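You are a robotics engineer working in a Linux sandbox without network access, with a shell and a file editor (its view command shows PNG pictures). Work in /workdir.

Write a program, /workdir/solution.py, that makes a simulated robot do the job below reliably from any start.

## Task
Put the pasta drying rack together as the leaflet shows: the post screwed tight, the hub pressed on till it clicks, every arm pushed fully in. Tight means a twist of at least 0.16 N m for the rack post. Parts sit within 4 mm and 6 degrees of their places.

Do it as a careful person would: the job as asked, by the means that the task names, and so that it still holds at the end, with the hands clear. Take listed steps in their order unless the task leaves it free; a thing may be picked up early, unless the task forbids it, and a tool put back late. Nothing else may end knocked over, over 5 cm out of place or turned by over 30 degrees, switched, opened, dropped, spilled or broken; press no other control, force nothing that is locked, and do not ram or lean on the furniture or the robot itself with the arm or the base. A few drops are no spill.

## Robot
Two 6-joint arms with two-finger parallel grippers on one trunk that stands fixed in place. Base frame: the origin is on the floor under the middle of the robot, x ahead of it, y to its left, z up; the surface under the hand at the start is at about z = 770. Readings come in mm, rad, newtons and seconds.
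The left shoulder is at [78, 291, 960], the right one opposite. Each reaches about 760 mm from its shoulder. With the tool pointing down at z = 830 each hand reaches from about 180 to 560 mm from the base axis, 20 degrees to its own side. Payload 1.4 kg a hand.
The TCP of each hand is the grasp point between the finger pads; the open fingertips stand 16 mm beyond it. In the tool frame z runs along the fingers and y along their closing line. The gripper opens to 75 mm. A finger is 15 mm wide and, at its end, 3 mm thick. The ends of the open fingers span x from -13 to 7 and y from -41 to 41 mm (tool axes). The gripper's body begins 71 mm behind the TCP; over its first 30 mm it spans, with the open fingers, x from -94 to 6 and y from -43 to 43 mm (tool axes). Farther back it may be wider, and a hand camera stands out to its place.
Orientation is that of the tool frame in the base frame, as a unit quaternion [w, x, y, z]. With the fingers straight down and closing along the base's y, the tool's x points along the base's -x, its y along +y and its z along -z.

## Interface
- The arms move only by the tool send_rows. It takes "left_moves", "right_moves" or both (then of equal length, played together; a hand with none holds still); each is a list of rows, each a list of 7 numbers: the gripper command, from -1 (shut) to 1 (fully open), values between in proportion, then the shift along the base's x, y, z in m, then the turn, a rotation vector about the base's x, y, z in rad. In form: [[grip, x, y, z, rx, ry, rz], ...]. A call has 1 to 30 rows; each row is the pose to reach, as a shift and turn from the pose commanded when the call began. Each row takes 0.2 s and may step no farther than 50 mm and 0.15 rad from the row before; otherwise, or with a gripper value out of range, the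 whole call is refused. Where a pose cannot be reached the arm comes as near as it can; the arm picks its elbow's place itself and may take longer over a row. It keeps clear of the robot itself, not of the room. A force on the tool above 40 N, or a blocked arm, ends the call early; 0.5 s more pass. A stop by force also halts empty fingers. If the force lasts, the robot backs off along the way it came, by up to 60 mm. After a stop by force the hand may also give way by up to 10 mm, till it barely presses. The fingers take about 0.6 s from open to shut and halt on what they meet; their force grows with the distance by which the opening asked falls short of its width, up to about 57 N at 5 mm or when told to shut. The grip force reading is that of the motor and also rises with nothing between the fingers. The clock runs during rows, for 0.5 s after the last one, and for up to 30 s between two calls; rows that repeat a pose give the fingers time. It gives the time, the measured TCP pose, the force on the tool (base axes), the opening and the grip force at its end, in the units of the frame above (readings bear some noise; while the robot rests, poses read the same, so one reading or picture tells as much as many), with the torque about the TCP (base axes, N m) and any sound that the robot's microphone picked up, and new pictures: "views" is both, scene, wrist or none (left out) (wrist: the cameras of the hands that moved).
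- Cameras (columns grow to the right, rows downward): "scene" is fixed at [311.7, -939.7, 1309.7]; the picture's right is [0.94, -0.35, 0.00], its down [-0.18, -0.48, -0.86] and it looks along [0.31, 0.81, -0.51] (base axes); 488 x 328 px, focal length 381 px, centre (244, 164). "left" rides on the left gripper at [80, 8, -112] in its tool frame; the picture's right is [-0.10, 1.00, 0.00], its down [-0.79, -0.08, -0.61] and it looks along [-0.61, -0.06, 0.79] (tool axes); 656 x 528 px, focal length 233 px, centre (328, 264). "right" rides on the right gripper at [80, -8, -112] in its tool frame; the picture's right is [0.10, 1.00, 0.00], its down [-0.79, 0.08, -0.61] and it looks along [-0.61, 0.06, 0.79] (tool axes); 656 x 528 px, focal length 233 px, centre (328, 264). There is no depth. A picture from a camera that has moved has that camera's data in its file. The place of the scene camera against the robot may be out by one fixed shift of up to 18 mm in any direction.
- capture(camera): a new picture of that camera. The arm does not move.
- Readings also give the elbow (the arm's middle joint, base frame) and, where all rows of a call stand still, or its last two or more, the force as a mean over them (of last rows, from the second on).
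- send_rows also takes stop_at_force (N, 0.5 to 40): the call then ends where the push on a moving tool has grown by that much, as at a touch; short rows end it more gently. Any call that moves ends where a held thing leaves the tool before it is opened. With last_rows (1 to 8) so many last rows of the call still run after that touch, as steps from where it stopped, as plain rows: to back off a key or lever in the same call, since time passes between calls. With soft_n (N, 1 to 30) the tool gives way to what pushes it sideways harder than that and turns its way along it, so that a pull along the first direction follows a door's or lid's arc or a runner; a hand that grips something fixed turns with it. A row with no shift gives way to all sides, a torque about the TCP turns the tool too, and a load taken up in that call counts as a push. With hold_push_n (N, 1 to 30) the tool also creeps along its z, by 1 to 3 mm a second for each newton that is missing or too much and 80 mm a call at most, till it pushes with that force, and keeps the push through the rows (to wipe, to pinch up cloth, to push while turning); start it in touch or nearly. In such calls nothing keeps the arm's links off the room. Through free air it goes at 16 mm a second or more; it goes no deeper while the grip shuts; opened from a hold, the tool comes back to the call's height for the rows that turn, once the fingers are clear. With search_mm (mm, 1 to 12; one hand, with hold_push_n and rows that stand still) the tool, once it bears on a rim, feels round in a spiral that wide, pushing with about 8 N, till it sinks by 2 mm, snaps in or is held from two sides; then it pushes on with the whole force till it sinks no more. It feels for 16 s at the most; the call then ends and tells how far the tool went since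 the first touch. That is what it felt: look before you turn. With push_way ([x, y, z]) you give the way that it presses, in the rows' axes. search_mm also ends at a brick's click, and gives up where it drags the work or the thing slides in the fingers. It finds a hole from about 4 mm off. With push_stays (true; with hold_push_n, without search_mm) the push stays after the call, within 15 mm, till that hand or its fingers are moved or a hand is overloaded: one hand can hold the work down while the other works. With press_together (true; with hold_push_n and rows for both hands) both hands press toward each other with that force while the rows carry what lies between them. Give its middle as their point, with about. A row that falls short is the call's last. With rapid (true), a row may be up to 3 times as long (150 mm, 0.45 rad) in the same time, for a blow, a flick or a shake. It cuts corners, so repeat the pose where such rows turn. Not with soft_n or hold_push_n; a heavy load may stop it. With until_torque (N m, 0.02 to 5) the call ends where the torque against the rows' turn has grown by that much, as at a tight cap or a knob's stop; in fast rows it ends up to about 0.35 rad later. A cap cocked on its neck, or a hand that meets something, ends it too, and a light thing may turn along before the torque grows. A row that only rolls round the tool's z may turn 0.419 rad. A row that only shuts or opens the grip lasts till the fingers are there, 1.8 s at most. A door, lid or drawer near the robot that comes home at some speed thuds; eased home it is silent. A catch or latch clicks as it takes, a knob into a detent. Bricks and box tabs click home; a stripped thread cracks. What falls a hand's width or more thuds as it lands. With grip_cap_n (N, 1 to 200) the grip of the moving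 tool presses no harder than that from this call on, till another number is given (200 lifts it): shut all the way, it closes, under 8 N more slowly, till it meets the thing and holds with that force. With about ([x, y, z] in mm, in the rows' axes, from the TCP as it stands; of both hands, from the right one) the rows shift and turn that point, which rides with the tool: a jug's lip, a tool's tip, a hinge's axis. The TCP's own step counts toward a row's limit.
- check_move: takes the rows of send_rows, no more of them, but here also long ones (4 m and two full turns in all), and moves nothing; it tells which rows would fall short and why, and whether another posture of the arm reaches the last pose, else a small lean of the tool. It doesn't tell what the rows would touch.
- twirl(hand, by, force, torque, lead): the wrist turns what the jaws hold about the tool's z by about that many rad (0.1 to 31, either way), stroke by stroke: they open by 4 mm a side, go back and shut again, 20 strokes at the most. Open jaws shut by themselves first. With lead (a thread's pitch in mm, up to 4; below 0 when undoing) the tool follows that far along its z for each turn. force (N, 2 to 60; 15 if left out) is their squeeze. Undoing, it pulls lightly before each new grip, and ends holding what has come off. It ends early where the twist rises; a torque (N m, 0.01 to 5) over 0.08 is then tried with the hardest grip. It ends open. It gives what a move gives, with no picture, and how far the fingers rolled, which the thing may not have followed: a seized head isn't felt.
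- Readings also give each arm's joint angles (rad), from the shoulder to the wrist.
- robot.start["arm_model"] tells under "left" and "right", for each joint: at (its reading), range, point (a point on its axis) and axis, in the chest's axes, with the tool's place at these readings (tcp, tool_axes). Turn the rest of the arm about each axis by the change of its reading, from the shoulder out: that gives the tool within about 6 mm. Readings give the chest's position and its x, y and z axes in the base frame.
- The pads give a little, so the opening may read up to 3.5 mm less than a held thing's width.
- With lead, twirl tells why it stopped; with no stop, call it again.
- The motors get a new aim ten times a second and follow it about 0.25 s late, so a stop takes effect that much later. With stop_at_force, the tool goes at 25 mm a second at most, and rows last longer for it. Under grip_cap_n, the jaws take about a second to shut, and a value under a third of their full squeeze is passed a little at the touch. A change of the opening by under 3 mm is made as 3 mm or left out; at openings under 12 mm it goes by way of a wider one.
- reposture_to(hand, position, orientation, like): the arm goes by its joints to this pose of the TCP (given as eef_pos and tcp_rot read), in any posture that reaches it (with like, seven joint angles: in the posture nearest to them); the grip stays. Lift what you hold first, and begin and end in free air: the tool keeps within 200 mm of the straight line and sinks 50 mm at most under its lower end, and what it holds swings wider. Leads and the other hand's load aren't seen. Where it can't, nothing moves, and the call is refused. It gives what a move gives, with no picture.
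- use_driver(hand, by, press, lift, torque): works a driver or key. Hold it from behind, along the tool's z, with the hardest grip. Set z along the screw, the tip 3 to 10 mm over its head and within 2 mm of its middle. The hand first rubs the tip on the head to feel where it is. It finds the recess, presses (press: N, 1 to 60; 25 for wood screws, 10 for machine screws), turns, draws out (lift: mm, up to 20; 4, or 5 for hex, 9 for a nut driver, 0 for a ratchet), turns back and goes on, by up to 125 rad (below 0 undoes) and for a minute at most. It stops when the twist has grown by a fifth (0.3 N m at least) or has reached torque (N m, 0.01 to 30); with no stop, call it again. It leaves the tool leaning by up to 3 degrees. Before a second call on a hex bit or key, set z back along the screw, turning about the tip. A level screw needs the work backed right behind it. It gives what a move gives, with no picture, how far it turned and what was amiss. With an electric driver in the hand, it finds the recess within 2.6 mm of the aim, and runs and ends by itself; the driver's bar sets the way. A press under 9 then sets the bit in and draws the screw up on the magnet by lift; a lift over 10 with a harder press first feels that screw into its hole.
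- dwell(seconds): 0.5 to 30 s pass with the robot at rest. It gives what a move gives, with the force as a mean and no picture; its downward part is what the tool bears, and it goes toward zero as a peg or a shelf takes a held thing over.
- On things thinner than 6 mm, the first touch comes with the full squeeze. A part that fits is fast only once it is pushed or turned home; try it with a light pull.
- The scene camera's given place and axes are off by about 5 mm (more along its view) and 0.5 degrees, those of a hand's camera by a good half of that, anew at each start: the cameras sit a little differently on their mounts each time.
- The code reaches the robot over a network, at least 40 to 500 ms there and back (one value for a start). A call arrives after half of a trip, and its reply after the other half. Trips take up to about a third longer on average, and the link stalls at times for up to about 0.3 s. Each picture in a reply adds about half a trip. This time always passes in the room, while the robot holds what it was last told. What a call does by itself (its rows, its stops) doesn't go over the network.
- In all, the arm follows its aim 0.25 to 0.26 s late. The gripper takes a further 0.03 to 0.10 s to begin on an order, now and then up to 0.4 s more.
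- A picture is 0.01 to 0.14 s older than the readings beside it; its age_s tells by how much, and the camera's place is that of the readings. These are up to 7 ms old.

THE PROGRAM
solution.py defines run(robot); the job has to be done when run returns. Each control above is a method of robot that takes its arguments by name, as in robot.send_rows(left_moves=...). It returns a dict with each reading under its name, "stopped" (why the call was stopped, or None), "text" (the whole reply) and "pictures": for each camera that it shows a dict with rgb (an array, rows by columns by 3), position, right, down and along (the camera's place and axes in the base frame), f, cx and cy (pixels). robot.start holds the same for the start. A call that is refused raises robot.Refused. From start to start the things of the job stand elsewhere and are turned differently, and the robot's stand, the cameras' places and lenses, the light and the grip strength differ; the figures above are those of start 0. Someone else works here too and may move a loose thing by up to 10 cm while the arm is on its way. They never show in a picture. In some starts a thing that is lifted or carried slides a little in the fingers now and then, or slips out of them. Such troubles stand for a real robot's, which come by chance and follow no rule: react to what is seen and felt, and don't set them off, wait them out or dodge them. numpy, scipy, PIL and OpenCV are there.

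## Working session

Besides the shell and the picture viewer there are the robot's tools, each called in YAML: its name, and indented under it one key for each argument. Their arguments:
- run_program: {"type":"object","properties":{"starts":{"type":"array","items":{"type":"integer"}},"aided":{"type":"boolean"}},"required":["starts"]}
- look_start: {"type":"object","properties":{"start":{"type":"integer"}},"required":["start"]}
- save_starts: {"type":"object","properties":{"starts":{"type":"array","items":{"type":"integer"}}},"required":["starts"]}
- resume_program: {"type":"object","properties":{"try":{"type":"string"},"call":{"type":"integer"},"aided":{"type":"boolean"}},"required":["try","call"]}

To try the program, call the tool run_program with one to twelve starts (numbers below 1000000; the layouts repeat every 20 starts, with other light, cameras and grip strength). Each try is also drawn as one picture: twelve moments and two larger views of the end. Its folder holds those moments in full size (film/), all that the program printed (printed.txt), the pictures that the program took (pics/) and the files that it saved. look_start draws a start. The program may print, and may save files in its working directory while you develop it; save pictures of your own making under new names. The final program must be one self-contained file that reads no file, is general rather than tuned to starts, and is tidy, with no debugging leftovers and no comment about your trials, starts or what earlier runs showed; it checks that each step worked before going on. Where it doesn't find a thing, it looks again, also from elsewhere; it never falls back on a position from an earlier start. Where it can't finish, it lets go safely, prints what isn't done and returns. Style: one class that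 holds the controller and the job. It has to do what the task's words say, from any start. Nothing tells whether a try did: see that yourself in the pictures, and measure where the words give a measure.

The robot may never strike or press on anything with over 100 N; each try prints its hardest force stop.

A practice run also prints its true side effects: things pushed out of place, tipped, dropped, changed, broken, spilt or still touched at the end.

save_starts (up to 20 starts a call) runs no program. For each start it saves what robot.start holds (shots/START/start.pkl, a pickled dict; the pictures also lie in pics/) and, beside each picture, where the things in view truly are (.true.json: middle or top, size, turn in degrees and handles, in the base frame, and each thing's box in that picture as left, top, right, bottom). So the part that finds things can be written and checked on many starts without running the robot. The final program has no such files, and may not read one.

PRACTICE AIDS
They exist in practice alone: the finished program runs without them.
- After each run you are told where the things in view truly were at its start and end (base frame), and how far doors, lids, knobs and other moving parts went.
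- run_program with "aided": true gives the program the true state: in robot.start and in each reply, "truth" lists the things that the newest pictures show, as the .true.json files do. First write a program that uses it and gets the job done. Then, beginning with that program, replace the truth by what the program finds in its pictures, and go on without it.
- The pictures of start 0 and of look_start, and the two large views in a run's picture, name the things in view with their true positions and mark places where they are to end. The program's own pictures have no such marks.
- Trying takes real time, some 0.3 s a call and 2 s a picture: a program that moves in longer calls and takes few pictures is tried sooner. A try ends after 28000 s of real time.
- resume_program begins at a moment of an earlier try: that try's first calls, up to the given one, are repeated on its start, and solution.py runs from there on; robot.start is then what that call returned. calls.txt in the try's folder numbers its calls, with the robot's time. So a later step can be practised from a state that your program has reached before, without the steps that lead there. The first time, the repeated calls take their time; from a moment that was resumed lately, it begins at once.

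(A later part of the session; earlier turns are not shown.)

```bash
cd /workdir && wc -l src/*.py && cat src/a_geo.py src/b_shapes.py
```

```text
  119 src/a_geo.py
  146 src/b_shapes.py
  205 src/c_vis.py
   59 src/d_arm.py
  309 src/e_ctl.py
  215 src/f_see.py
  489 src/g_job.py
    4 src/h_run.py
  145 src/z_dev.py
 1691 total
"""Puts the pasta drying rack together: the post, the hub, then the arms as two crosses.

Lengths are in mm and angles in rad. A pose is a 4 x 4 matrix, a step is a shift followed by a rotation vector.
"""
from itertools import combinations, product
from types import SimpleNamespace as Record

import cv2
import numpy as np
from scipy.sparse.csgraph import shortest_path
from scipy.spatial import ConvexHull
from scipy.spatial.distance import cdist
from scipy.spatial.transform import Rotation

X, Y, Z = np.eye(3)
ZERO = np.zeros(3)
DEG = np.pi / 180


# ---------------------------------------------------------------- geometry

def length(vector):
    return float(np.linalg.norm(vector))


def unit(vectors):
    return vectors / np.linalg.norm(vectors, axis=-1, keepdims=True)


def turn(vector):
    return cv2.Rodrigues(np.asarray(vector, float))[0]


def turn_of(matrix):
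    return Rotation.from_matrix(matrix).as_rotvec()


def frame(place=ZERO, axes=np.eye(3)):
    pose = np.eye(4)
    pose[:3, :3], pose[:3, 3] = axes, place
    return pose


def inverse(pose):
    return frame(-pose[:3, :3].T @ pose[:3, 3], pose[:3, :3].T)


def carry(pose, points):
    return np.asarray(points, float) @ pose[:3, :3].T + pose[:3, 3]


def shifted(pose, shift):
    return frame(pose[:3, 3] + shift, pose[:3, :3])


def nudged(pose, step):
    """The pose shifted by step[:3] and turned by step[3:] about its own origin, in the outer axes."""
    return frame(pose[:3, 3] + step[:3], turn(step[3:]) @ pose[:3, :3])


def varied(pose, step, pivot):
    """The pose shifted by step[:3] and turned by step[3:] about the pivot, in its own axes."""
    axes = turn(step[3:])
    return pose @ frame(pivot + step[:3] - axes @ pivot, axes)


def step_between(start, end):
    return np.r_[end[:3, 3] - start[:3, 3], turn_of(end[:3, :3] @ start[:3, :3].T)]


def doubt(x=0.0, y=0.0, z=0.0, about_x=0.0, about_y=0.0, about_z=0.0):
    """How far a pose may be out along and about its own axes, given in mm and degrees."""
    return np.array([x, y, z, about_x * DEG, about_y * DEG, about_z * DEG])


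def heading(angle):
    return np.array([np.cos(angle), np.sin(angle), 0.0])


def bearing(vector):
    return np.arctan2(vector[1], vector[0])


def level_distance(a, b):
    return length(a[:2] - b[:2])


def wrap(angle, period=2 * np.pi):
    return (angle + period / 2) % period - period / 2


def rod_frame(place, yaw):
    """A frame with its z level along the yaw and its x downward."""
    return frame(place, np.column_stack([-Z, np.cross(Z, heading(yaw)), heading(yaw)]))


def tool_frame(place, yaw, pitch):
    """The tool heading along the yaw and pitched below the level, with its camera underneath."""
    return frame(place, turn(Z * yaw) @ turn(Y * (pitch + np.pi / 2)))


def yaw_of(tool):
    return bearing(np.cross(tool[:3, 1], Z))


def pose_from(position, quaternion):
    return frame(position, Rotation.from_quat(np.roll(quaternion, -1)).as_matrix())


def turn_onto(start, end):
    """The least turn that takes one direction to another."""
    axis = np.cross(start, end)
    return turn(axis * np.arctan2(length(axis), start @ end) / max(length(axis), 1e-9))


def axes_from(*axes):
    return Rotation.from_matrix(np.column_stack(axes)).as_matrix()


# ---------------------------------------------------------------- shapes

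def ring(radius, height, count=16, phase=0.0):
    angle = phase + 2 * np.pi * np.arange(count) / count
    return np.column_stack([radius * np.cos(angle), radius * np.sin(angle), np.full(count, float(height))])


def box(x, y, z):
    return np.array([[a, b, c] for a in x for b in y for c in z], float)


def solid(points):
    """The points' convex hull: its faces as rows (normal, offset), and a ball around it."""
    middle = points.mean(axis=0)
    return Record(faces=np.unique(ConvexHull(points).equations.round(6), axis=0), middle=middle,
                  radius=np.linalg.norm(points - middle, axis=1).max() + 2)


def line_edge(start, end, spacing=3.0):
    """Rows (point, step to the next point) along a straight edge."""
    count = max(2, int(length(end - start) / spacing))
    share = (np.arange(count)[:, None] + 0.5) / count
    return np.hstack([start + share * (end - start), np.tile((end - start) / count, (count, 1))])


def round_edge(radius, height, pose=np.eye(4), spacing=3.0):
    count = max(16, int(2 * np.pi * radius / spacing))
    points = ring(radius, height, count)
    return np.hstack([carry(pose, points), np.cross(Z * 2 * np.pi / count, points) @ pose[:3, :3].T])


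def turned_shape(*pieces):
    """A shape turned about its z axis. Each convex piece is a list of (radius, z) from its bottom up."""
    rims = []
    for piece in pieces:
        slopes = np.vstack([[1, 0], np.diff(piece, axis=0), [-1, 0]])
        rims += [Record(radius=radius, z=z, slopes=slopes[k:k + 2], edge=round_edge(radius, z, spacing=min(3.0, radius / 3)))
                 for k, (radius, z) in enumerate(piece)]
    return Record(rims=rims, edges=[], solids=[solid(np.vstack([ring(r, z, 32) for r, z in piece])) for piece in pieces])


def hub_shape(knob, flat, bottom, top, hole):
    shape = turned_shape(knob)
    low, high = (ring(flat / np.cos(np.pi / 8), z, 8, np.pi / 8) for z in (bottom, top))
    shape.solids.append(solid(np.vstack([low, high])))
    for k in range(8):
        shape.edges += [line_edge(low[k - 1], low[k]), line_edge(high[k - 1], high[k]), line_edge(low[k], high[k]),
                        round_edge(hole, flat, rod_frame(Z * (bottom + top) / 2, k * np.pi / 4), 2.0)]
    return shape


def finger_outline(*lines):
    return Record(rims=[], solids=[], edges=[line_edge(np.multiply(a, [1, side, 1]), np.multiply(b, [1, side, 1]), 1.5)
                                             for line in lines for a, b in zip(line, line[1:]) for side in (-1, 1)])


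def gripper_shape(gap):
    """The fingers and the body of a gripper, in the tool frame."""
    tip = [[7, 0, 16], [-9, 0, 14], [7, 2, 16], [-9, 2, 14]]
    knee = [[8, 0, -16], [-28, 0, -16], [8, 6, -16], [-28, 4, -16]]
    root = [[10, 0, -55], [-56, 0, -55], [10, 20, -55], [-56, 10, -55], [8, 0, -72], [8, 23, -72], [-94, 0, -72], [-94, 23, -72]]
    fingers = [(np.array(points, float) + Y * gap / 2) * [1, side, 1] for points in (tip + knee, knee + root) for side in (-1, 1)]
    barrel = np.vstack([ring(33, z, 12) for z in (-90, -200)]) - X * 44
    return Record(solids=[solid(points) for points in fingers + [box((-94, 8), (-45, 45), (-60, -100)), barrel]])


def edges_seen_from(shape, eye):
    """The shape's fixed edges, and its outline as seen from the eye."""
    edges = list(shape.edges)
    away = np.hypot(eye[0], eye[1])
    for rim in shape.rims:
        outward = rim.edge[:, :2] @ eye[:2] / rim.radius - rim.radius
        below, above = (outward * dz - (eye[2] - rim.z) * dr > 0 for dr, dz in rim.slopes)
        edges.append(rim.edge[below != above])
        widening, rise = rim.slopes[1]
        if widening == 0 and away > rim.radius * 1.05:
            for side in (-1, 1):
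                start = rim.radius * heading(bearing(eye) + side * np.arccos(rim.radius / away)) + Z * rim.z
                edges.append(line_edge(start, start + Z * rise, min(3.0, rise / 12)))
    return np.vstack(edges)


def beads(radius, points):
    """Balls as rows (x, y, z, radius). They stand in for a body where only its clearance matters."""
    return np.column_stack([points, np.full(len(points), float(radius))])


def rod_beads(radius, top):
    return beads(radius, np.linspace(radius, top - radius, 15)[:, None] * Z)


def hand_beads(gap):
    """The fingers, the gripper's body, the wrist and the camera on its strut."""
    finger = np.array([[-1, 1, 9, 7], [-3, 2, -5, 9], [-18, 2, -15, 9], [-2, 4, -22, 9], [-10, 8, -42, 17], [-38, 5, -45, 15]])
    return np.vstack([(finger + [0, gap / 2, 0, 0]) * [1, side, 1, 1] for side in (-1, 1)]
                     + [beads(24, box((-72, -43, -14), (-24, 0, 24), [-80])), beads(36, box([-44], [0], (-120, -160, -200))),
                        beads(50, [[-35, 0, -240]]), beads(22, box([80], (-8, 8), [-120])), beads(12, box((20, 48), [0], [-124]))])


def carry_beads(pose, balls):
    return np.column_stack([carry(pose, balls[:, :3]), balls[:, 3]])


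def gaps_between(balls, others):
    return cdist(balls[:, :3], others[:, :3]) - balls[:, 3:] - others[:, 3]


OPEN_FINGERS = finger_outline([[6.8, 38.9, 14.5], [8.1, 43.5, -16.0], [9.9, 57.6, -54.4]],
                              [[5.0, 37.5, 14.4], [-7.9, 37.4, 13.0], [-40.0, 37.7, -33.8]])

# The parts. Each has its z along its axis and its origin at the end that goes onto or into another part.
ARM_LENGTH, ARM_RADIUS, ARM_DEPTH = 155.0, 6.0, 20.7
POST_RADIUS, POST_SHOULDER, POST_TOP = 14.0, 199.8, 214.0
FOOT_RADIUS, FOOT_HEIGHT, POST_SEAT, STUD_TOP, THREAD_START = 85.0, 19.0, 19.5, 34.0, 10.0
HUB_FLAT, HOLE_HEIGHT, KNOB_RADIUS, KNOB_GRIP = 40.0, 13.65, 13.2, 47.0

# A seat is the mouth of a joint, in the part that offers it, with its z outward and the depth of the finished joint.
STUD = Record(name="stud", mouth=frame(Z * STUD_TOP), depth=STUD_TOP - POST_SEAT)
TENON = Record(name="tenon", mouth=frame(Z * POST_TOP), depth=POST_TOP - POST_SHOULDER)
HOLES = [Record(name=f"hole {k + 1}", cross=k % 2, depth=ARM_DEPTH,
                mouth=rod_frame(HUB_FLAT * heading(k * np.pi / 4) + Z * HOLE_HEIGHT, k * np.pi / 4)) for k in range(8)]

# From above, a part shows at about its height over the board as a patch of its stuff, with half sizes between inner
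# and outer. It is tried there at each of its yaws, and is sure when so great a share of its outline fits.
# Loose and slip tell how it may shift on the board and in the fingers, slide how far at most along its axis.
KINDS = {
    "foot": Record(shape=turned_shape([(84, 1), (FOOT_RADIUS, 2.2), (FOOT_RADIUS, 15.4), (81.7, FOOT_HEIGHT)],
                                      [(3.3, 17), (3.3, 33), (2.3, STUD_TOP)]),
                   beads=beads(10, np.vstack([ring(75, 9, 32), ring(40, 9), Z * 24])), middle=Z * 10, lies=False,
                   stuff="marble", height=12.0, inner=(54, 54), outer=(102, 102), yaws=[0], sure=0.62, loose=doubt(6, 6)),
    "post": Record(shape=turned_shape([(13, 0), (POST_RADIUS, 1), (POST_RADIUS, 198.5), (12.8, POST_SHOULDER)],
                                      [(8, 198), (8, 213), (7, POST_TOP)]),
                   beads=rod_beads(POST_RADIUS, POST_TOP), middle=Z * 104, lies=True,
                   stuff="wood", height=19.0, inner=(90, 9), outer=(126, 30), yaws=[0, 180], sure=0.78, loose=doubt(2, 6, 6, 3, 1),
                   slip=doubt(2, 1, 4, 1.5, 4), slide=120, width=27.0, opening=60.0, weight=0.9),
    "hub": Record(shape=hub_shape([(KNOB_RADIUS, 24), (KNOB_RADIUS, 50), (11, 53.7)], 40.1, 0.6, 26.7, 6.6),
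                  beads=beads(14, np.vstack([ring(29, 13.5, 8), Z * 40])), middle=Z * 20, lies=False,
                  stuff="wood", height=16.0, inner=(27, 27), outer=(60, 60), yaws=[0, 15, 30], sure=0.62, loose=doubt(6, 6, 0.5, 0, 0, 6),
                  slip=doubt(2, 2, 2, 4, 4, 4), slide=16, width=26.4, opening=60.0, weight=1.1),
    "arm": Record(shape=turned_shape([(4.3, 0), (ARM_RADIUS, 1.8), (ARM_RADIUS, 153.2), (4.3, ARM_LENGTH)]),
                  beads=rod_beads(ARM_RADIUS, ARM_LENGTH), middle=Z * ARM_LENGTH / 2, lies=True,
                  stuff="wood", height=11.0, inner=(69, 3), outer=(90, 15), yaws=[0], sure=0.78, loose=doubt(2, 4, 6, 3, 1),
                  slip=doubt(2, 1, 4, 1.5, 4), slide=88, width=11.0, opening=38.0, weight=0.1),
}
```

```bash
cd /workdir && cat src/c_vis.py src/d_arm.py
```

```text
# ---------------------------------------------------------------- pictures

def make_view(picture):
    rgb = picture["rgb"].astype(np.float32)
    return Record(tones=cv2.GaussianBlur(rgb, (0, 0), 0.6) / 128, size=np.array(rgb.shape[1::-1]), f=picture["f"],
                  centre=np.array([picture["cx"], picture["cy"]]) - 0.5,
                  pose=frame(picture["position"], axes_from(picture["right"], picture["down"], picture["along"])))


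def project(points, f, centre):
    """Pixels of points given in a camera's frame."""
    return centre + f * points[..., :2] / np.maximum(points[..., 2:], 1.0)


def in_picture(view, points):
    pixels = project(points, view.f, view.centre)
    return (points[..., 2] > 15) & np.all((pixels > 3) & (pixels < view.size - 4), axis=-1)


def sample(image, pixels):
    return cv2.remap(image, pixels.astype(np.float32), None, cv2.INTER_CUBIC, borderMode=cv2.BORDER_REPLICATE)


def hidden(points, shape, pose, grown):
    """Which points the shape hides, all in the camera's frame; it is grown by so many mm for each point."""
    back = inverse(pose)
    eye, rays = back[:3, 3], points @ back[:3, :3].T
    found = np.zeros(len(points), bool)
    for piece in shape.solids:
        share = np.clip(rays @ (piece.middle - eye) / np.sum(rays ** 2, axis=1), 0, 1)
        near = np.flatnonzero(np.linalg.norm(eye + share[:, None] * rays - piece.middle, axis=1) < piece.radius)
        rate = rays[near] @ piece.faces[:, :3].T
        cut = (grown[near, None] - piece.faces[:, :3] @ eye - piece.faces[:, 3]) / np.where(np.abs(rate) < 1e-9, 1e-9, rate)
        found[near] |= np.where(rate < 0, cut, 0).max(axis=1, initial=0) < np.where(rate >= 0, cut, 1).min(axis=1, initial=1)
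    return found


def find_edges(view, pixels, normals, width):
    """The offset along each normal to the clearest edge nearby, and how strong that edge is."""
    offsets = np.arange(-width - 1.5, width + 1.6, 0.5)
    along = normals[:, ::-1] * [1, -1]
    spots = pixels[:, None] + offsets[:, None] * normals[:, None]
    profile = sum(sample(view.tones, spots + k * along[:, None]) for k in (-1.2, 0, 1.2)) / 3
    slope = profile[:, 2:] - profile[:, :-2]
    grey = slope.mean(axis=2)
    strength = np.sqrt(grey ** 2 + 9 * np.sum((slope - grey[..., None]) ** 2, axis=2))
    before, middle, after = strength[:, :-2], strength[:, 1:-1], strength[:, 2:]
    offsets = offsets[2:-2]
    score = np.where((middle >= before) & (middle > after), middle * np.exp(-(offsets / width) ** 2), 0.0)
    best, rows = score.argmax(axis=1), np.arange(len(pixels))
    before, middle, after = before[rows, best], middle[rows, best], after[rows, best]
    fine = 0.25 * (after - before) / np.maximum(2 * middle - before - after, 1e-6)
    return offsets[best] + np.clip(fine, -0.5, 0.5), np.where(score[rows, best] > 0, middle, 0.0)


def mark_edges(view, shapes, poses, count, width):
    """Pairs the visible edge points of the first count shapes with the nearest edges in the picture."""
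    edges = [edges_seen_from(shape, inverse(pose)[:3, 3]) for shape, pose in zip(shapes[:count], poses)]
    body = np.repeat(np.arange(count), [len(part) for part in edges])
    edges = np.vstack(edges)
    points, steps = np.einsum("nij,nkj->kni", poses[body, :3, :3], edges.reshape(-1, 2, 3))
    points = points + poses[body, :3, 3]
    pixels = project(points, view.f, view.centre)
    along = project(points + steps, view.f, view.centre) - pixels
    spacing = np.linalg.norm(along, axis=1)
    keep = np.flatnonzero(in_picture(view, points) & (spacing > 0.3))
    for index, (shape, pose) in enumerate(zip(shapes, poses)):
        keep = keep[~hidden(points[keep], shape, pose, np.where(body[keep] == index, -0.25, 1.0))]
    normals = along[keep, ::-1] * [-1, 1] / spacing[keep, None]
    offset, strength = find_edges(view, pixels[keep], normals, width) if len(keep) else (np.zeros(0), np.zeros(0))
    return (body[keep], edges[keep], pixels[keep] + offset[:, None] * normals, normals,
            np.clip((strength - 0.02) / 0.08, 0, 1), np.minimum(spacing[keep] / 3, 1))


def settle(misses, x, spread, worth, scales, tolerance):
    """One robust least-squares step: an x that makes the misses small and is itself small beside its spread.

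    Misses that are large beside the scales, which are taken in turn, count for little. Returns x and what is still missed.
    """
    miss = misses(x)
    slopes = np.column_stack([(misses(x + 1e-3 * step) - miss) / 1e-3 for step in np.diag(spread)])
    move = np.zeros(len(x))
    for scale in scales:
        weight = worth / (1 + ((miss + slopes @ move) / scale) ** 2) ** 2 / (tolerance + 0.75 * scale) ** 2
        move = -np.linalg.solve(slopes.T @ (slopes * weight[:, None]) + np.eye(len(x)), slopes.T @ (weight * miss) + x / spread)
    return x + move * spread, miss + slopes @ move


def fit(views, shapes, count, place, spread, widths, start=None):
    """Fits a scene to the edges in its pictures, searching ever narrower bands of the given widths in pixels.

    place(x) gives the poses of all shapes in each camera's frame, and x is expected to be zero within the spread.
    The first count shapes are measured; the others only hide them. For each measured shape the result tells how
    many of its edge points were in view (shown) and how many of them lie on an edge of the picture (matched), and
    the same for its ends: the edges that run across its axis.
    """
    x = np.zeros(len(spread)) if start is None else start
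    for width in widths:
        marks = [mark_edges(view, own, poses, count, width) for view, own, poses in zip(views, shapes, place(x))]
        shot = np.repeat(np.arange(len(views)), [len(mark[0]) for mark in marks])
        body, edges, found, normals, clear, worth = (np.concatenate(column) for column in zip(*marks))
        f, centre = np.array([[view.f] for view in views])[shot], np.array([view.centre for view in views])[shot]

        def misses(guess):
            poses = place(guess)[shot, body]
            seen = np.einsum("nij,nj->ni", poses[:, :3, :3], edges[:, :3]) + poses[:, :3, 3]
            return np.sum((project(seen, f, centre) - found) * normals, axis=1)

        x, miss = settle(misses, x, spread, worth * clear, np.geomspace(width, max(0.4, width / 5), 6), 0.7)
    agree, across = (np.abs(miss) < 1.0) & (clear > 0.3), np.abs(edges[:, 5]) < 0.5 * np.linalg.norm(edges[:, 3:], axis=1)
    shown, matched, ends_shown, ends_matched = (np.bincount(body, worth * among, count) for among in (1, agree, across, across & agree))
    return Record(x=x, shown=shown, matched=matched, ends_shown=ends_shown, ends_matched=ends_matched)


def share_found(result, members):
    """How much of the outline of each group of shapes a fit has found; a short outline counts for less."""
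    return members @ result.matched / (members @ result.shown + 8)


def find_landmarks(view, gripper, tool):
    """Rays to the distinct spots of the picture that are not on the gripper, and a description of each."""
    grey = cv2.createCLAHE(3.0, (6, 6)).apply(np.clip(view.tones.mean(axis=2) * 128, 0, 255).astype(np.uint8))
    spots, descriptions = cv2.SIFT_create(2500, contrastThreshold=0.02).detectAndCompute(grey, None)
    rays = unit(np.column_stack([(cv2.KeyPoint_convert(spots) - view.centre) / view.f, np.ones(len(spots))]))
    free = ~hidden(400 * rays, gripper, tool, np.full(len(rays), 4.0))
    return Record(rays=rays[free], descriptions=descriptions[free])


def shared_rays(first, second):
    """The rays to the landmarks that two pictures have in common."""
    pairs = cv2.BFMatcher().knnMatch(first.descriptions, second.descriptions, k=2)
    clear = [best for best, runner_up in pairs if best.distance < 0.8 * runner_up.distance]
    return first.rays[[match.queryIdx for match in clear]], second.rays[[match.trainIdx for match in clear]]


def ray_misses(first, second, rays):
    """By how many degrees each pair of rays from two cameras fails to meet."""
    line, a, b = unit(second[:3, 3] - first[:3, 3]), rays[0] @ first[:3, :3].T, rays[1] @ second[:3, :3].T
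    return np.cross(a, b) @ line / np.sqrt(2.001 - (a @ line) ** 2 - (b @ line) ** 2) / DEG


# The work area seen from above, as a grid of cells.
CELL = 3.0
PLAN = np.stack(np.meshgrid(np.arange(240, 820, CELL), np.arange(-700, 700, CELL), [0.0], indexing="ij"), axis=-1)[:, :, 0]


def plan_of(view, camera, tool, gripper, height):
    """Which cells the picture shows steeply enough, and how far each looks like the board, like wood and like marble."""
    back = inverse(camera)
    points = carry(back, PLAN + Z * height)
    known = in_picture(view, points) & (np.linalg.norm(points, axis=2) < 1.9 * (camera[2, 3] - height))
    known[known] = ~hidden(points[known], gripper, back @ tool, np.full(known.sum(), 2.0))
    r, g, b = cv2.split(np.log(np.maximum(sample(view.tones, project(points, view.f, view.centre)), 0) + 0.1))
    red, yellow = r - g, r - b
    not_blue = known & (yellow > -0.2)
    if not_blue.sum() < 500:
        return None
    board = not_blue & (red < np.percentile(red[not_blue], 8) + 0.06)
    red, yellow, blue, bright = (layer - np.median(layer[board]) for layer in (red, yellow, b, r))
    wood = np.clip(np.maximum(yellow / 0.12 - 0.5, bright / 0.15 - 1.7), 0, 1)
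    marble = np.clip(red / 0.04 - 0.6, 0, 1) * np.clip((0.17 - yellow) / 0.06, 0, 1) * np.clip(blue / 0.1, 0, 1)
    return {"known": known, "board": board, "wood": wood, "marble": marble}


def board_area(plans):
    """The cells within the outline of the largest stretch of board."""
    votes = sum(plan["board"] - 0.3 * plan["known"] for plan in plans if plan)
    cells = cv2.morphologyEx((votes > 0).astype(np.uint8), cv2.MORPH_OPEN, np.ones((5, 5), np.uint8))
    outline = max(cv2.findContours(cells, cv2.RETR_EXTERNAL, cv2.CHAIN_APPROX_SIMPLE)[0], key=cv2.contourArea)
    return cv2.fillConvexPoly(np.zeros_like(cells), cv2.convexHull(outline), 1)


def cells_of(points):
    """The column and the row of the plan under each point."""
    return (points[..., 1::-1] - PLAN[0, 0, 1::-1]) / CELL


def find_patches(plan, kind):
    """Places and yaws at which a patch of the kind's stuff and size stands out, the clearest first."""
    known = plan["known"]
    rows, columns = np.nonzero(known)
    layers = np.dstack([plan[kind.stuff] * known, known]).astype(np.float32)
    middle = np.array([columns.max() + columns.min(), rows.max() + rows.min()]) / 2
    size = int(np.hypot(np.ptp(rows), np.ptp(columns))) + 1
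    (long, wide), (end, side) = (np.round(np.array(sizes) / CELL).astype(int) for sizes in (kind.inner, kind.outer))
    best, yaws = np.zeros(known.shape, np.float32), np.zeros(known.shape)
    for yaw in np.arange(0, 180, 3) * DEG if long > wide else np.arange(0, 90, 30) * DEG:
        axes = np.array([[np.cos(yaw), -np.sin(yaw)], [np.sin(yaw), np.cos(yaw)]])
        warp = np.column_stack([axes, size / 2 - axes @ middle])
        turned = cv2.warpAffine(layers, warp, (size, size))

        def mean(across, along, unseen):
            total, weight = cv2.split(cv2.blur(turned, (2 * across + 1, 2 * along + 1)))
            return total + (1 - weight) * unseen

        sides, ends = mean(1, long, 0.5), mean(wide, 1, 0.5)
        around = np.maximum(np.roll(sides, side, 1), np.roll(sides, -side, 1)) + (np.roll(ends, end, 0) + np.roll(ends, -end, 0)) / 2
        score = cv2.GaussianBlur(mean(wide, long, 0.3) - 0.6 * around, (0, 0), 0.2 * (side - wide), sigmaY=0.3 * (end - long))
        score = cv2.warpAffine(score, warp, known.shape[::-1], flags=cv2.INTER_LINEAR | cv2.WARP_INVERSE_MAP)
        yaws[score > best] = yaw
        best = np.maximum(best, score)
    peaks = (best > 0.4) & (best == cv2.dilate(best, np.ones((4 * wide + 11,) * 2, np.uint8)))
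    return sorted(zip(best[peaks], PLAN[peaks], yaws[peaks]), key=lambda peak: -peak[0])


# ---------------------------------------------------------------- the arms' joints

JOINTS = [0, 1, 3, 4, 5, 6]
STIFFNESS = np.array([80.0, 80.0, 80.0, 11.0, 11.0, 11.0])        # N m per rad
DEAD_BAND = np.array([0.45, 1.4, 0.9, 1.0, 0.85, 0.75]) * DEG     # how far a sliding joint trails its aim
STRAIGHTEST = 0.44                                                # the elbow's limit, short of the stretched arm


def make_chain(model, chest):
    chain = Record(at=np.array(model["at"])[JOINTS], points=carry(chest, model["point"])[JOINTS],
                   axes=unit(np.array(model["axis"])[JOINTS]) @ chest[:3, :3].T,
                   tool=chest @ frame(model["tcp"], axes_from(*model["tool_axes"])))
    chain.low, chain.high = (np.array(model["range"])[JOINTS] + [0.03, -0.03]).T
    chain.low[2] = STRAIGHTEST
    return chain


def links(chain, joints):
    """The tool's pose, and a point and the axis of each joint."""
    moved, points, axes = np.eye(4), [], []
    for point, axis, angle in zip(chain.points, chain.axes, joints - chain.at):
        points.append(moved[:3, :3] @ point + moved[:3, 3])
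        axes.append(moved[:3, :3] @ axis)
        swing = turn(axis * angle)
        moved = moved @ frame(point - swing @ point, swing)
    return moved @ chain.tool, np.array(points), np.array(axes)


def forward(chain, joints):
    return links(chain, joints)[0]


def jacobian(chain, joints, point=ZERO):
    """How a point of the tool shifts and the tool turns with each joint."""
    tool, points, axes = links(chain, joints)
    return np.vstack([np.cross(axes, carry(tool, point) - points).T, axes.T])


def solve(chain, pose, seed, low, high):
    """The joints within the limits that come nearest to the pose, and by how many mm they miss it."""
    joints, weight = np.clip(seed, low, high), np.array([1, 1, 1, 200, 200, 200.0])
    for _ in range(40):
        miss = step_between(forward(chain, joints), pose) * weight
        slopes = jacobian(chain, joints) * weight[:, None]
        pull = slopes.T @ miss
        slopes[:, ((joints <= low) & (pull < 0)) | ((joints >= high) & (pull > 0))] = 0
        step = np.linalg.solve(slopes.T @ slopes + 50 * np.eye(6), slopes.T @ miss)
        joints = np.clip(joints + step * min(1.0, 0.3 / max(np.abs(step).max(), 1e-9)), low, high)
        if np.abs(step).max() < 3e-4:
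            break
    return joints, length(miss)


def poses_between(start, end, pace):
    step = step_between(start, end)
    count = int(max(length(step[:3]), 270 * length(step[3:])) / pace) + 1
    return [nudged(start, step * share) for share in np.arange(1, count + 1) / count]
```

```bash
cd /workdir && cat src/e_ctl.py
```

```text
# ---------------------------------------------------------------- the controller and the job

BOARD_LEVEL = 779.0
ROOM = 35.0                                                       # the clearance that a travelling hand tries to keep
MISREAD = np.repeat([0.3, 3.5], 3) * DEG                          # how far a joint may be from its reading
PLAY = 0.4 * DEG                                                  # how far a joint may differ from its corrected reading
CLEAR, FAINT = 0.7, 0.35                                          # shares of an outline that must be found
WIDE, NEAR = (14, 9, 6, 4, 2.5, 2), (6, 4, 2.5, 2)                # bands in which edges are sought

# A stance is (distance before a target, height over it, pitch in degrees).
OVERVIEWS = [((550, 320), (80, 230, 74)), ((500, -10), (110, 240, 70)), ((580, 95), (150, 120, 45))]
SEARCH_STANCES = [(80, 200, 72), (130, 200, 62), (180, 200, 55), (120, 300, 55), (200, 300, 45)]
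STUD_STANCES = [(90, 66, 40), (120, 75, 35), (160, 90, 30)]
TENON_STANCES = [(130, 7, 25), (160, 15, 30), (200, 20, 25)]
RACK_STANCES = [(110, 70, 45), (160, 70, 45), (200, 70, 35)]

# The holds by which the rack is turned, with their height over the board and the pull that lightens it.
POST_HOLD = Record(height=100.0, pitch=15 * DEG, width=27.0, lift=3.0, tolerance=(5, 20))
KNOB_HOLD = Record(height=POST_SEAT + POST_SHOULDER + KNOB_GRIP + 1, pitch=40 * DEG, width=26.4, lift=4.5, tolerance=(4, 3))
FOOT_TORQUE = 1.0                                                 # N m with which the foot turns on the board
TIGHT = 0.7                                                       # N m: far more than is asked, and than friction can feign
PRESS_REACH, WORK_REACH = 455.0, 495.0                            # from the nearer shoulder: for the hub, for the arms
ARM_GRIP = 97.5                                                   # from an arm's nose
ARM_FORCES = (10, 10, 10, 11, 11, 12, 12, 13, 13, 13)
MOST_SETBACKS = 20
OUTWARD = 8 * DEG                                                 # how far the hands at the hub lean apart


class RackBuilder:
    """Controls both arms and does the job. A setback is raised as a RuntimeError, and the step is then tried anew.

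    Each part has a parent (the board, a hand or another part) and its local pose in that parent. An arm's true joints
    are its readings, plus an offset found at the outset, plus the slack that its last picture showed.
    """

    def __init__(self, robot):
        self.robot, self.now, self.heard = robot, robot.start, ""
        self.hands = [self.make_hand(index, name, side) for index, (name, side) in enumerate((("left", 1), ("right", -1)))]
        self.board = Record(name="board", parent=None, local=frame(Z * BOARD_LEVEL), kind=Record(middle=ZERO), area=None, cradles=[])
        names = ["foot", "post", "hub"] + [f"arm {k + 1}" for k in range(8)]
        self.parts = [Record(name=name, kind=KINDS[name.split()[0]], parent=self.board, local=None, lost=True,
                             fast=False, seat=None, home=None, troubles=0) for name in names]
        self.foot, self.post, self.hub, *self.arms = self.parts
        self.work_place, self.inspected = None, False

    def make_hand(self, index, name, side):
        chest = frame(self.now["chest position"], axes_from(*self.now["chest axes"]))
        chain = make_chain(self.now["arm_model"][name], chest)
        tool = pose_from(self.now[name + "_eef_pos"], self.now[name + "_tcp_rot"])
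        plumb = solve(chain, tool_frame(chain.points[0] + [300, 0, 100], 0.0, np.pi / 2), chain.at, chain.low, chain.high)[0]
        return Record(name=name, index=index, side=side, chain=chain, base=chain.points[0], plumb=plumb,
                      mount=inverse(tool) @ make_view(self.now["pictures"][name]).pose, offset=np.zeros(6), shift=ZERO,
                      slack=np.zeros(6), aim=None, adrift=True, landing=None, opening=75.0, hold=None)

    def set_offset(self, hand, offset):
        """The wrist's offsets turn the tool, but the readings are gauged to be right at the TCP when it hangs plumb."""
        hand.offset = offset
        hand.shift = (forward(hand.chain, hand.plumb) - forward(hand.chain, hand.plumb + offset * np.repeat([0, 1], 3)))[:3, 3]

    # ------------------------------------------------------------ where things are

    def call(self, control, **arguments):
        self.now = getattr(self.robot, control)(**arguments)
        self.heard += "".join(line for line in self.now["text"].splitlines() if line.startswith("heard"))

    def joints(self, hand):
        """The joint readings, sharpened by the finer reading of the tool's pose."""
        coarse = np.array(self.now[hand.name + "_joint angles"])[JOINTS]
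        tool = pose_from(self.now[hand.name + "_eef_pos"], self.now[hand.name + "_tcp_rot"])
        weight = np.array([8, 8, 8, 1000, 1000, 1000.0])
        miss = step_between(forward(hand.chain, coarse), tool) * weight
        slopes = jacobian(hand.chain, coarse) * weight[:, None]
        return coarse + np.linalg.solve(slopes.T @ slopes + 1500 ** 2 * np.eye(6), slopes.T @ miss)

    def tool(self, hand, joints=None, slack=None):
        joints, slack = self.joints(hand) if joints is None else joints, hand.slack if slack is None else slack
        return shifted(forward(hand.chain, joints + hand.offset + slack), hand.shift)

    def gap(self, hand):
        return self.now[hand.name + "_finger_gap"]

    def other(self, hand):
        return self.hands[1 - hand.index]

    def by_distance(self, place):
        return sorted(self.hands, key=lambda hand: level_distance(hand.base, place))

    def pose(self, thing, tools=None):
        if thing in self.hands:
            return self.tool(thing) if tools is None else tools[thing.index]
        return thing.local if thing.parent is None else self.pose(thing.parent, tools) @ thing.local

    def middle(self, part):
        return carry(self.pose(part), part.kind.middle)

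    def level(self):
        return self.board.local[2, 3]

    def attach(self, part, parent):
        part.local, part.parent = inverse(self.pose(parent)) @ self.pose(part), parent

    def held(self, hand):
        return next((part for part in self.parts if part.parent is hand), None)

    def rides_on(self, part, thing):
        return part is thing or part in self.parts and self.rides_on(part.parent, thing)

    def known(self):
        lost = [part for part in self.parts if part.lost]
        return [part for part in self.parts if not any(self.rides_on(part, other) for other in lost)]

    def rack(self):
        """The foot with all that has been put onto it."""
        return [part for part in self.parts if self.rides_on(part, self.foot)]

    # ------------------------------------------------------------ reach and room

    def solve(self, hand, pose, seed=None):
        """The joint readings at which the tool comes nearest to the pose, and by how many mm it misses."""
        error = hand.offset + hand.slack
        seed = self.joints(hand) if seed is None else seed
        joints, miss = solve(hand.chain, shifted(pose, -hand.shift), seed + error, hand.chain.low + error, hand.chain.high + error)
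        return joints - error, miss

    def reach(self, hand, pose, seed=None):
        joints, miss = self.solve(hand, pose, seed)
        if miss > 6:
            raise RuntimeError(f"the {hand.name} hand cannot reach {pose[:3, 3].round()}")
        return joints

    def clearance(self, hand, spare=(), opening=None):
        """A function that tells how far the hand and its load, at a tool pose, stay from all but the spared things."""
        load, other = self.held(hand), self.other(hand)
        own = [hand_beads(load.kind.width if load else opening or hand.opening)]
        own = np.vstack(own + [carry_beads(load.local, load.kind.beads)] if load else own)
        others = np.vstack([carry_beads(self.pose(part), part.kind.beads) for part in self.known() if part not in (load, *spare)]
                           + [carry_beads(self.tool(other), hand_beads(other.opening) + [0, 0, 0, 15])] * (other not in spare)
                           + [beads(0, [hand.base])])

        def room(tool):
            balls = carry_beads(tool, own)
            return min(gaps_between(balls, others).min(), (balls[:, 2] - balls[:, 3]).min() - self.level())
        return room

    def can_reach(self, hand, *poses, spare=0.1):
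        """Whether the hand reaches the poses with so much of the elbow's bend to spare."""
        return all(miss < 1.5 and joints[2] > STRAIGHTEST + spare for joints, miss in (self.solve(hand, pose) for pose in poses))

    def facing(self, hand, target, stance, outward=0.0):
        """The tool's pose in a stance toward the target, swung by so many degrees away from the other hand."""
        distance, height, pitch = stance
        yaw = bearing(target - hand.base) - hand.side * outward * DEG
        return tool_frame(target - distance * heading(yaw) + Z * height, yaw, pitch * DEG)

    def viewpoint(self, hand, target, stances):
        """The first pose in one of the stances toward the target that the hand reaches with room to spare, or None."""
        room = self.clearance(hand)
        poses = (self.facing(hand, target, stance, outward) for stance in stances for outward in (15, 30, 0, 45))
        return next((pose for pose in poses if room(pose) > 15 and self.can_reach(hand, pose)), None)

    # ------------------------------------------------------------ moves

    def take_command(self, hand):
        """Gives the arm an aim that is known exactly: the pose in which it stands."""
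        hand.aim = np.clip(self.joints(hand), hand.chain.low, hand.chain.high)
        pose = forward(hand.chain, hand.aim)
        try:
            self.call("reposture_to", hand=hand.name, position=pose[:3, 3].tolist(), like=np.insert(hand.aim, 2, 0).tolist(),
                      orientation=np.roll(Rotation.from_matrix(pose[:3, :3]).as_quat(), 1).tolist())
            hand.adrift = False
        except self.robot.Refused:
            hand.adrift = True

    def play(self, *tracks, may_stop=False, **options):
        """Plays (hand, joint aims) tracks of equal length together, adding rows wherever a step is too long."""
        tracks = [(hand, np.clip([hand.aim, *aims], hand.chain.low, hand.chain.high)) for hand, aims in tracks]
        marks, times = np.arange(len(tracks[0][1])), []
        for k in marks[:-1]:
            steps = [step_between(forward(hand.chain, aims[k]), forward(hand.chain, aims[k + 1])) for hand, aims in tracks]
            pieces = int(max(max(length(step[:3]) / 44, length(step[3:]) / 0.135) for step in steps)) + 1
            times += list(k + np.arange(1, pieces + 1) / pieces)
        for first in range(0, len(times), 30):
            moves = {}
            for hand, aims in tracks:
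                start = forward(hand.chain, hand.aim)
                rows = np.column_stack([np.interp(times[first:first + 30], marks, column) for column in aims.T])
                steps = np.array([step_between(start, forward(hand.chain, row)) for row in rows]) / [1000, 1000, 1000, 1, 1, 1]
                moves[hand.name + "_moves"] = np.insert(steps, 0, hand.opening / 37.5 - 1, axis=1).tolist()
                hand.aim = rows[-1]
            self.call("send_rows", **moves, **options)
            trouble = self.now["stopped"] or ("out of reach" in self.now["text"] and "a row was out of reach")
            if trouble:
                for hand, _ in tracks:
                    self.take_command(hand)
                if may_stop:
                    return False
                raise RuntimeError(trouble)
        return True

    def set_opening(self, hand, opening):
        if opening != hand.opening:
            hand.opening = opening
            self.play((hand, [hand.aim]))

    def give(self, hand, joints, force=ZERO, torque=ZERO, point=ZERO):
        """How far the joints give when the hand exerts a force (N) at a point of the tool, and a torque (N m)."""
        return jacobian(hand.chain, joints + hand.offset, point).T @ np.r_[force / 1000, torque] / STIFFNESS

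    def twist(self, hand):
        """The torque about the upright through the TCP that the strain in the joints stands for."""
        joints = self.joints(hand)
        likely = np.array([0.004, 0.004, 0.004, 0.3, 0.3, 2.0])
        slopes = jacobian(hand.chain, joints + hand.offset).T * likely / (STIFFNESS * DEAD_BAND)[:, None]
        return likely[5] * np.linalg.solve(slopes.T @ slopes + np.eye(6), slopes.T @ ((hand.aim - joints) / DEAD_BAND))[5]

    def neutral(self, hand, joints):
        """The aim at which the joints would rest there under the hand's load, were there no friction."""
        load = self.held(hand)
        return joints + self.give(hand, joints, Z * load.kind.weight, point=carry(load.local, load.kind.middle)) if load else joints

    def relax(self, *hands):
        self.play(*[(hand, [self.neutral(hand, self.joints(hand))] * 2) for hand in hands])

    def follow(self, hand, path, **wrench):
        """Takes the joints along the path, leading each by its dead band while it moves."""
        reached, lead, aims = self.joints(hand), np.zeros(6), []
        for joints in path:
            moving = np.abs(joints - reached) > 0.15 * DEG
            lead, reached = np.where(moving, np.sign(joints - reached), lead), np.where(moving, joints, reached)
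            aims.append(self.neutral(hand, joints) + lead * DEAD_BAND + self.give(hand, joints, **wrench))
        self.play((hand, aims + [aims[-1]] * 2 + [self.neutral(hand, path[-1])]))

    def move(self, hand, *poses, pace=25.0, **wrench):
        """Takes the tool through the poses in straight lines, as far as it reaches."""
        path, start = [self.joints(hand)], self.tool(hand)
        for end in poses:
            for pose in poses_between(start, end, pace):
                path.append(self.solve(hand, pose, path[-1])[0])
            start = end
        self.follow(hand, path[1:-1] + [(path[-2] + path[-1]) / 2, path[-1]], **wrench)

    def withdraw(self, hand, distance):
        tool = self.tool(hand)
        self.move(hand, shifted(tool, -distance * tool[:3, 2]))

    def travel(self, hand, goal):
        """Takes the tool to the goal by the shortest way that keeps clear of the parts and of the other hand."""
        if hand.adrift:
            self.take_command(hand)
        hand.landing, room = None, self.clearance(hand)
        nodes = [self.joints(hand), self.reach(hand, goal)]
        for joints, pose in zip(list(nodes), (self.tool(hand), goal)):
            back = 90 * unit((hand.base - pose[:3, 3]) * [1, 1, 0])
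            up = Z * max(60.0, self.level() + 300 - pose[2, 3])
            nodes += [self.solve(hand, shifted(pose, shift), joints)[0] for shift in (Z * 70, up, back + Z * 40, back + up)]
        nodes.append(self.solve(hand, self.resting(hand))[0])

        def leg(start, end):
            step = step_between(self.tool(hand, nodes[start]), self.tool(hand, nodes[end]))
            count = int(max(length(step[:3]) / 32, length(step[3:]) / 0.12, np.abs(nodes[end] - nodes[start]).max() / 0.15)) + 1
            return np.linspace(nodes[start], nodes[end], count + 1)

        costs, least = np.zeros((2, len(nodes), len(nodes)))
        for start, end in zip(*np.triu_indices(len(nodes), 1)):
            rooms = np.array([room(self.tool(hand, joints)) for joints in leg(start, end)])
            costs[start, end] = len(rooms) + np.sum((np.maximum(ROOM - rooms, 0) / 6) ** 2)
            least[start, end] = least[end, start] = rooms.min()
        following = shortest_path(costs, directed=False, indices=1, return_predecessors=True)[1]
        path, start = [], 0
        while start != 1:
            if least[start, following[start]] < min(3, room(self.tool(hand)), room(goal)) - 3:
                raise RuntimeError(f"the {hand.name} hand has no clear way to {goal[:3, 3].round()}")
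            path += list(leg(start, following[start]))
            start = following[start]
        self.follow(hand, path[1:-1] + [(path[-2] + path[-1]) / 2, path[-1]])

    def resting(self, hand):
        return tool_frame(np.array([330, hand.side * 380, self.level() + 230]), 0.0, 65 * DEG)

    def park(self, hand):
        if length(self.tool(hand)[:3, 3] - self.resting(hand)[:3, 3]) > 40:
            self.travel(hand, self.resting(hand))

    def land(self, hand, goal, way, beyond=0.0):
        """Runs up to the goal along the way, and beyond it, with every joint sliding so that friction acts alike each time.

        What the joints fall short of a goal in free air is made up for in the landings that follow.
        """
        start = self.joints(hand)
        there, past = (self.reach(hand, shifted(goal, way * distance)) for distance in (0, beyond))
        run_up = there - self.solve(hand, shifted(goal, -15 * way), there)[0]
        gain = 0.6 if hand.landing else 1.0
        hand.landing = hand.landing or Record(sides=np.where(run_up < -0.3 * DEG, -1.0, 1.0), fix=np.zeros(6))
        sides = hand.landing.sides
        back = there - sides * np.maximum(np.abs(run_up), np.repeat([0.8, 1.6], 3) * DEG)
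        aims = [self.neutral(hand, start + (back - start) * share) + np.sign(back - start) * DEAD_BAND for share in (0.5, 1, 1, 1)]
        aims += [self.neutral(hand, joints) + sides * DEAD_BAND for joints in [*np.linspace(back, there, 5), (there + past) / 2, past, past]]
        self.play((hand, aims + hand.landing.fix))
        if not beyond:
            hand.landing.fix = hand.landing.fix + gain * (past - self.joints(hand))

    def land_within(self, hand, goal, way, tolerance):
        """Lands up to three times, till the TCP is within the (level, upright) tolerance of the goal."""
        for _ in range(3):
            miss = self.tool(hand)[:3, 3] - goal[:3, 3]
            if length(miss[:2]) > tolerance[0] or abs(miss[2]) > tolerance[1]:
                self.land(hand, goal, way)
```

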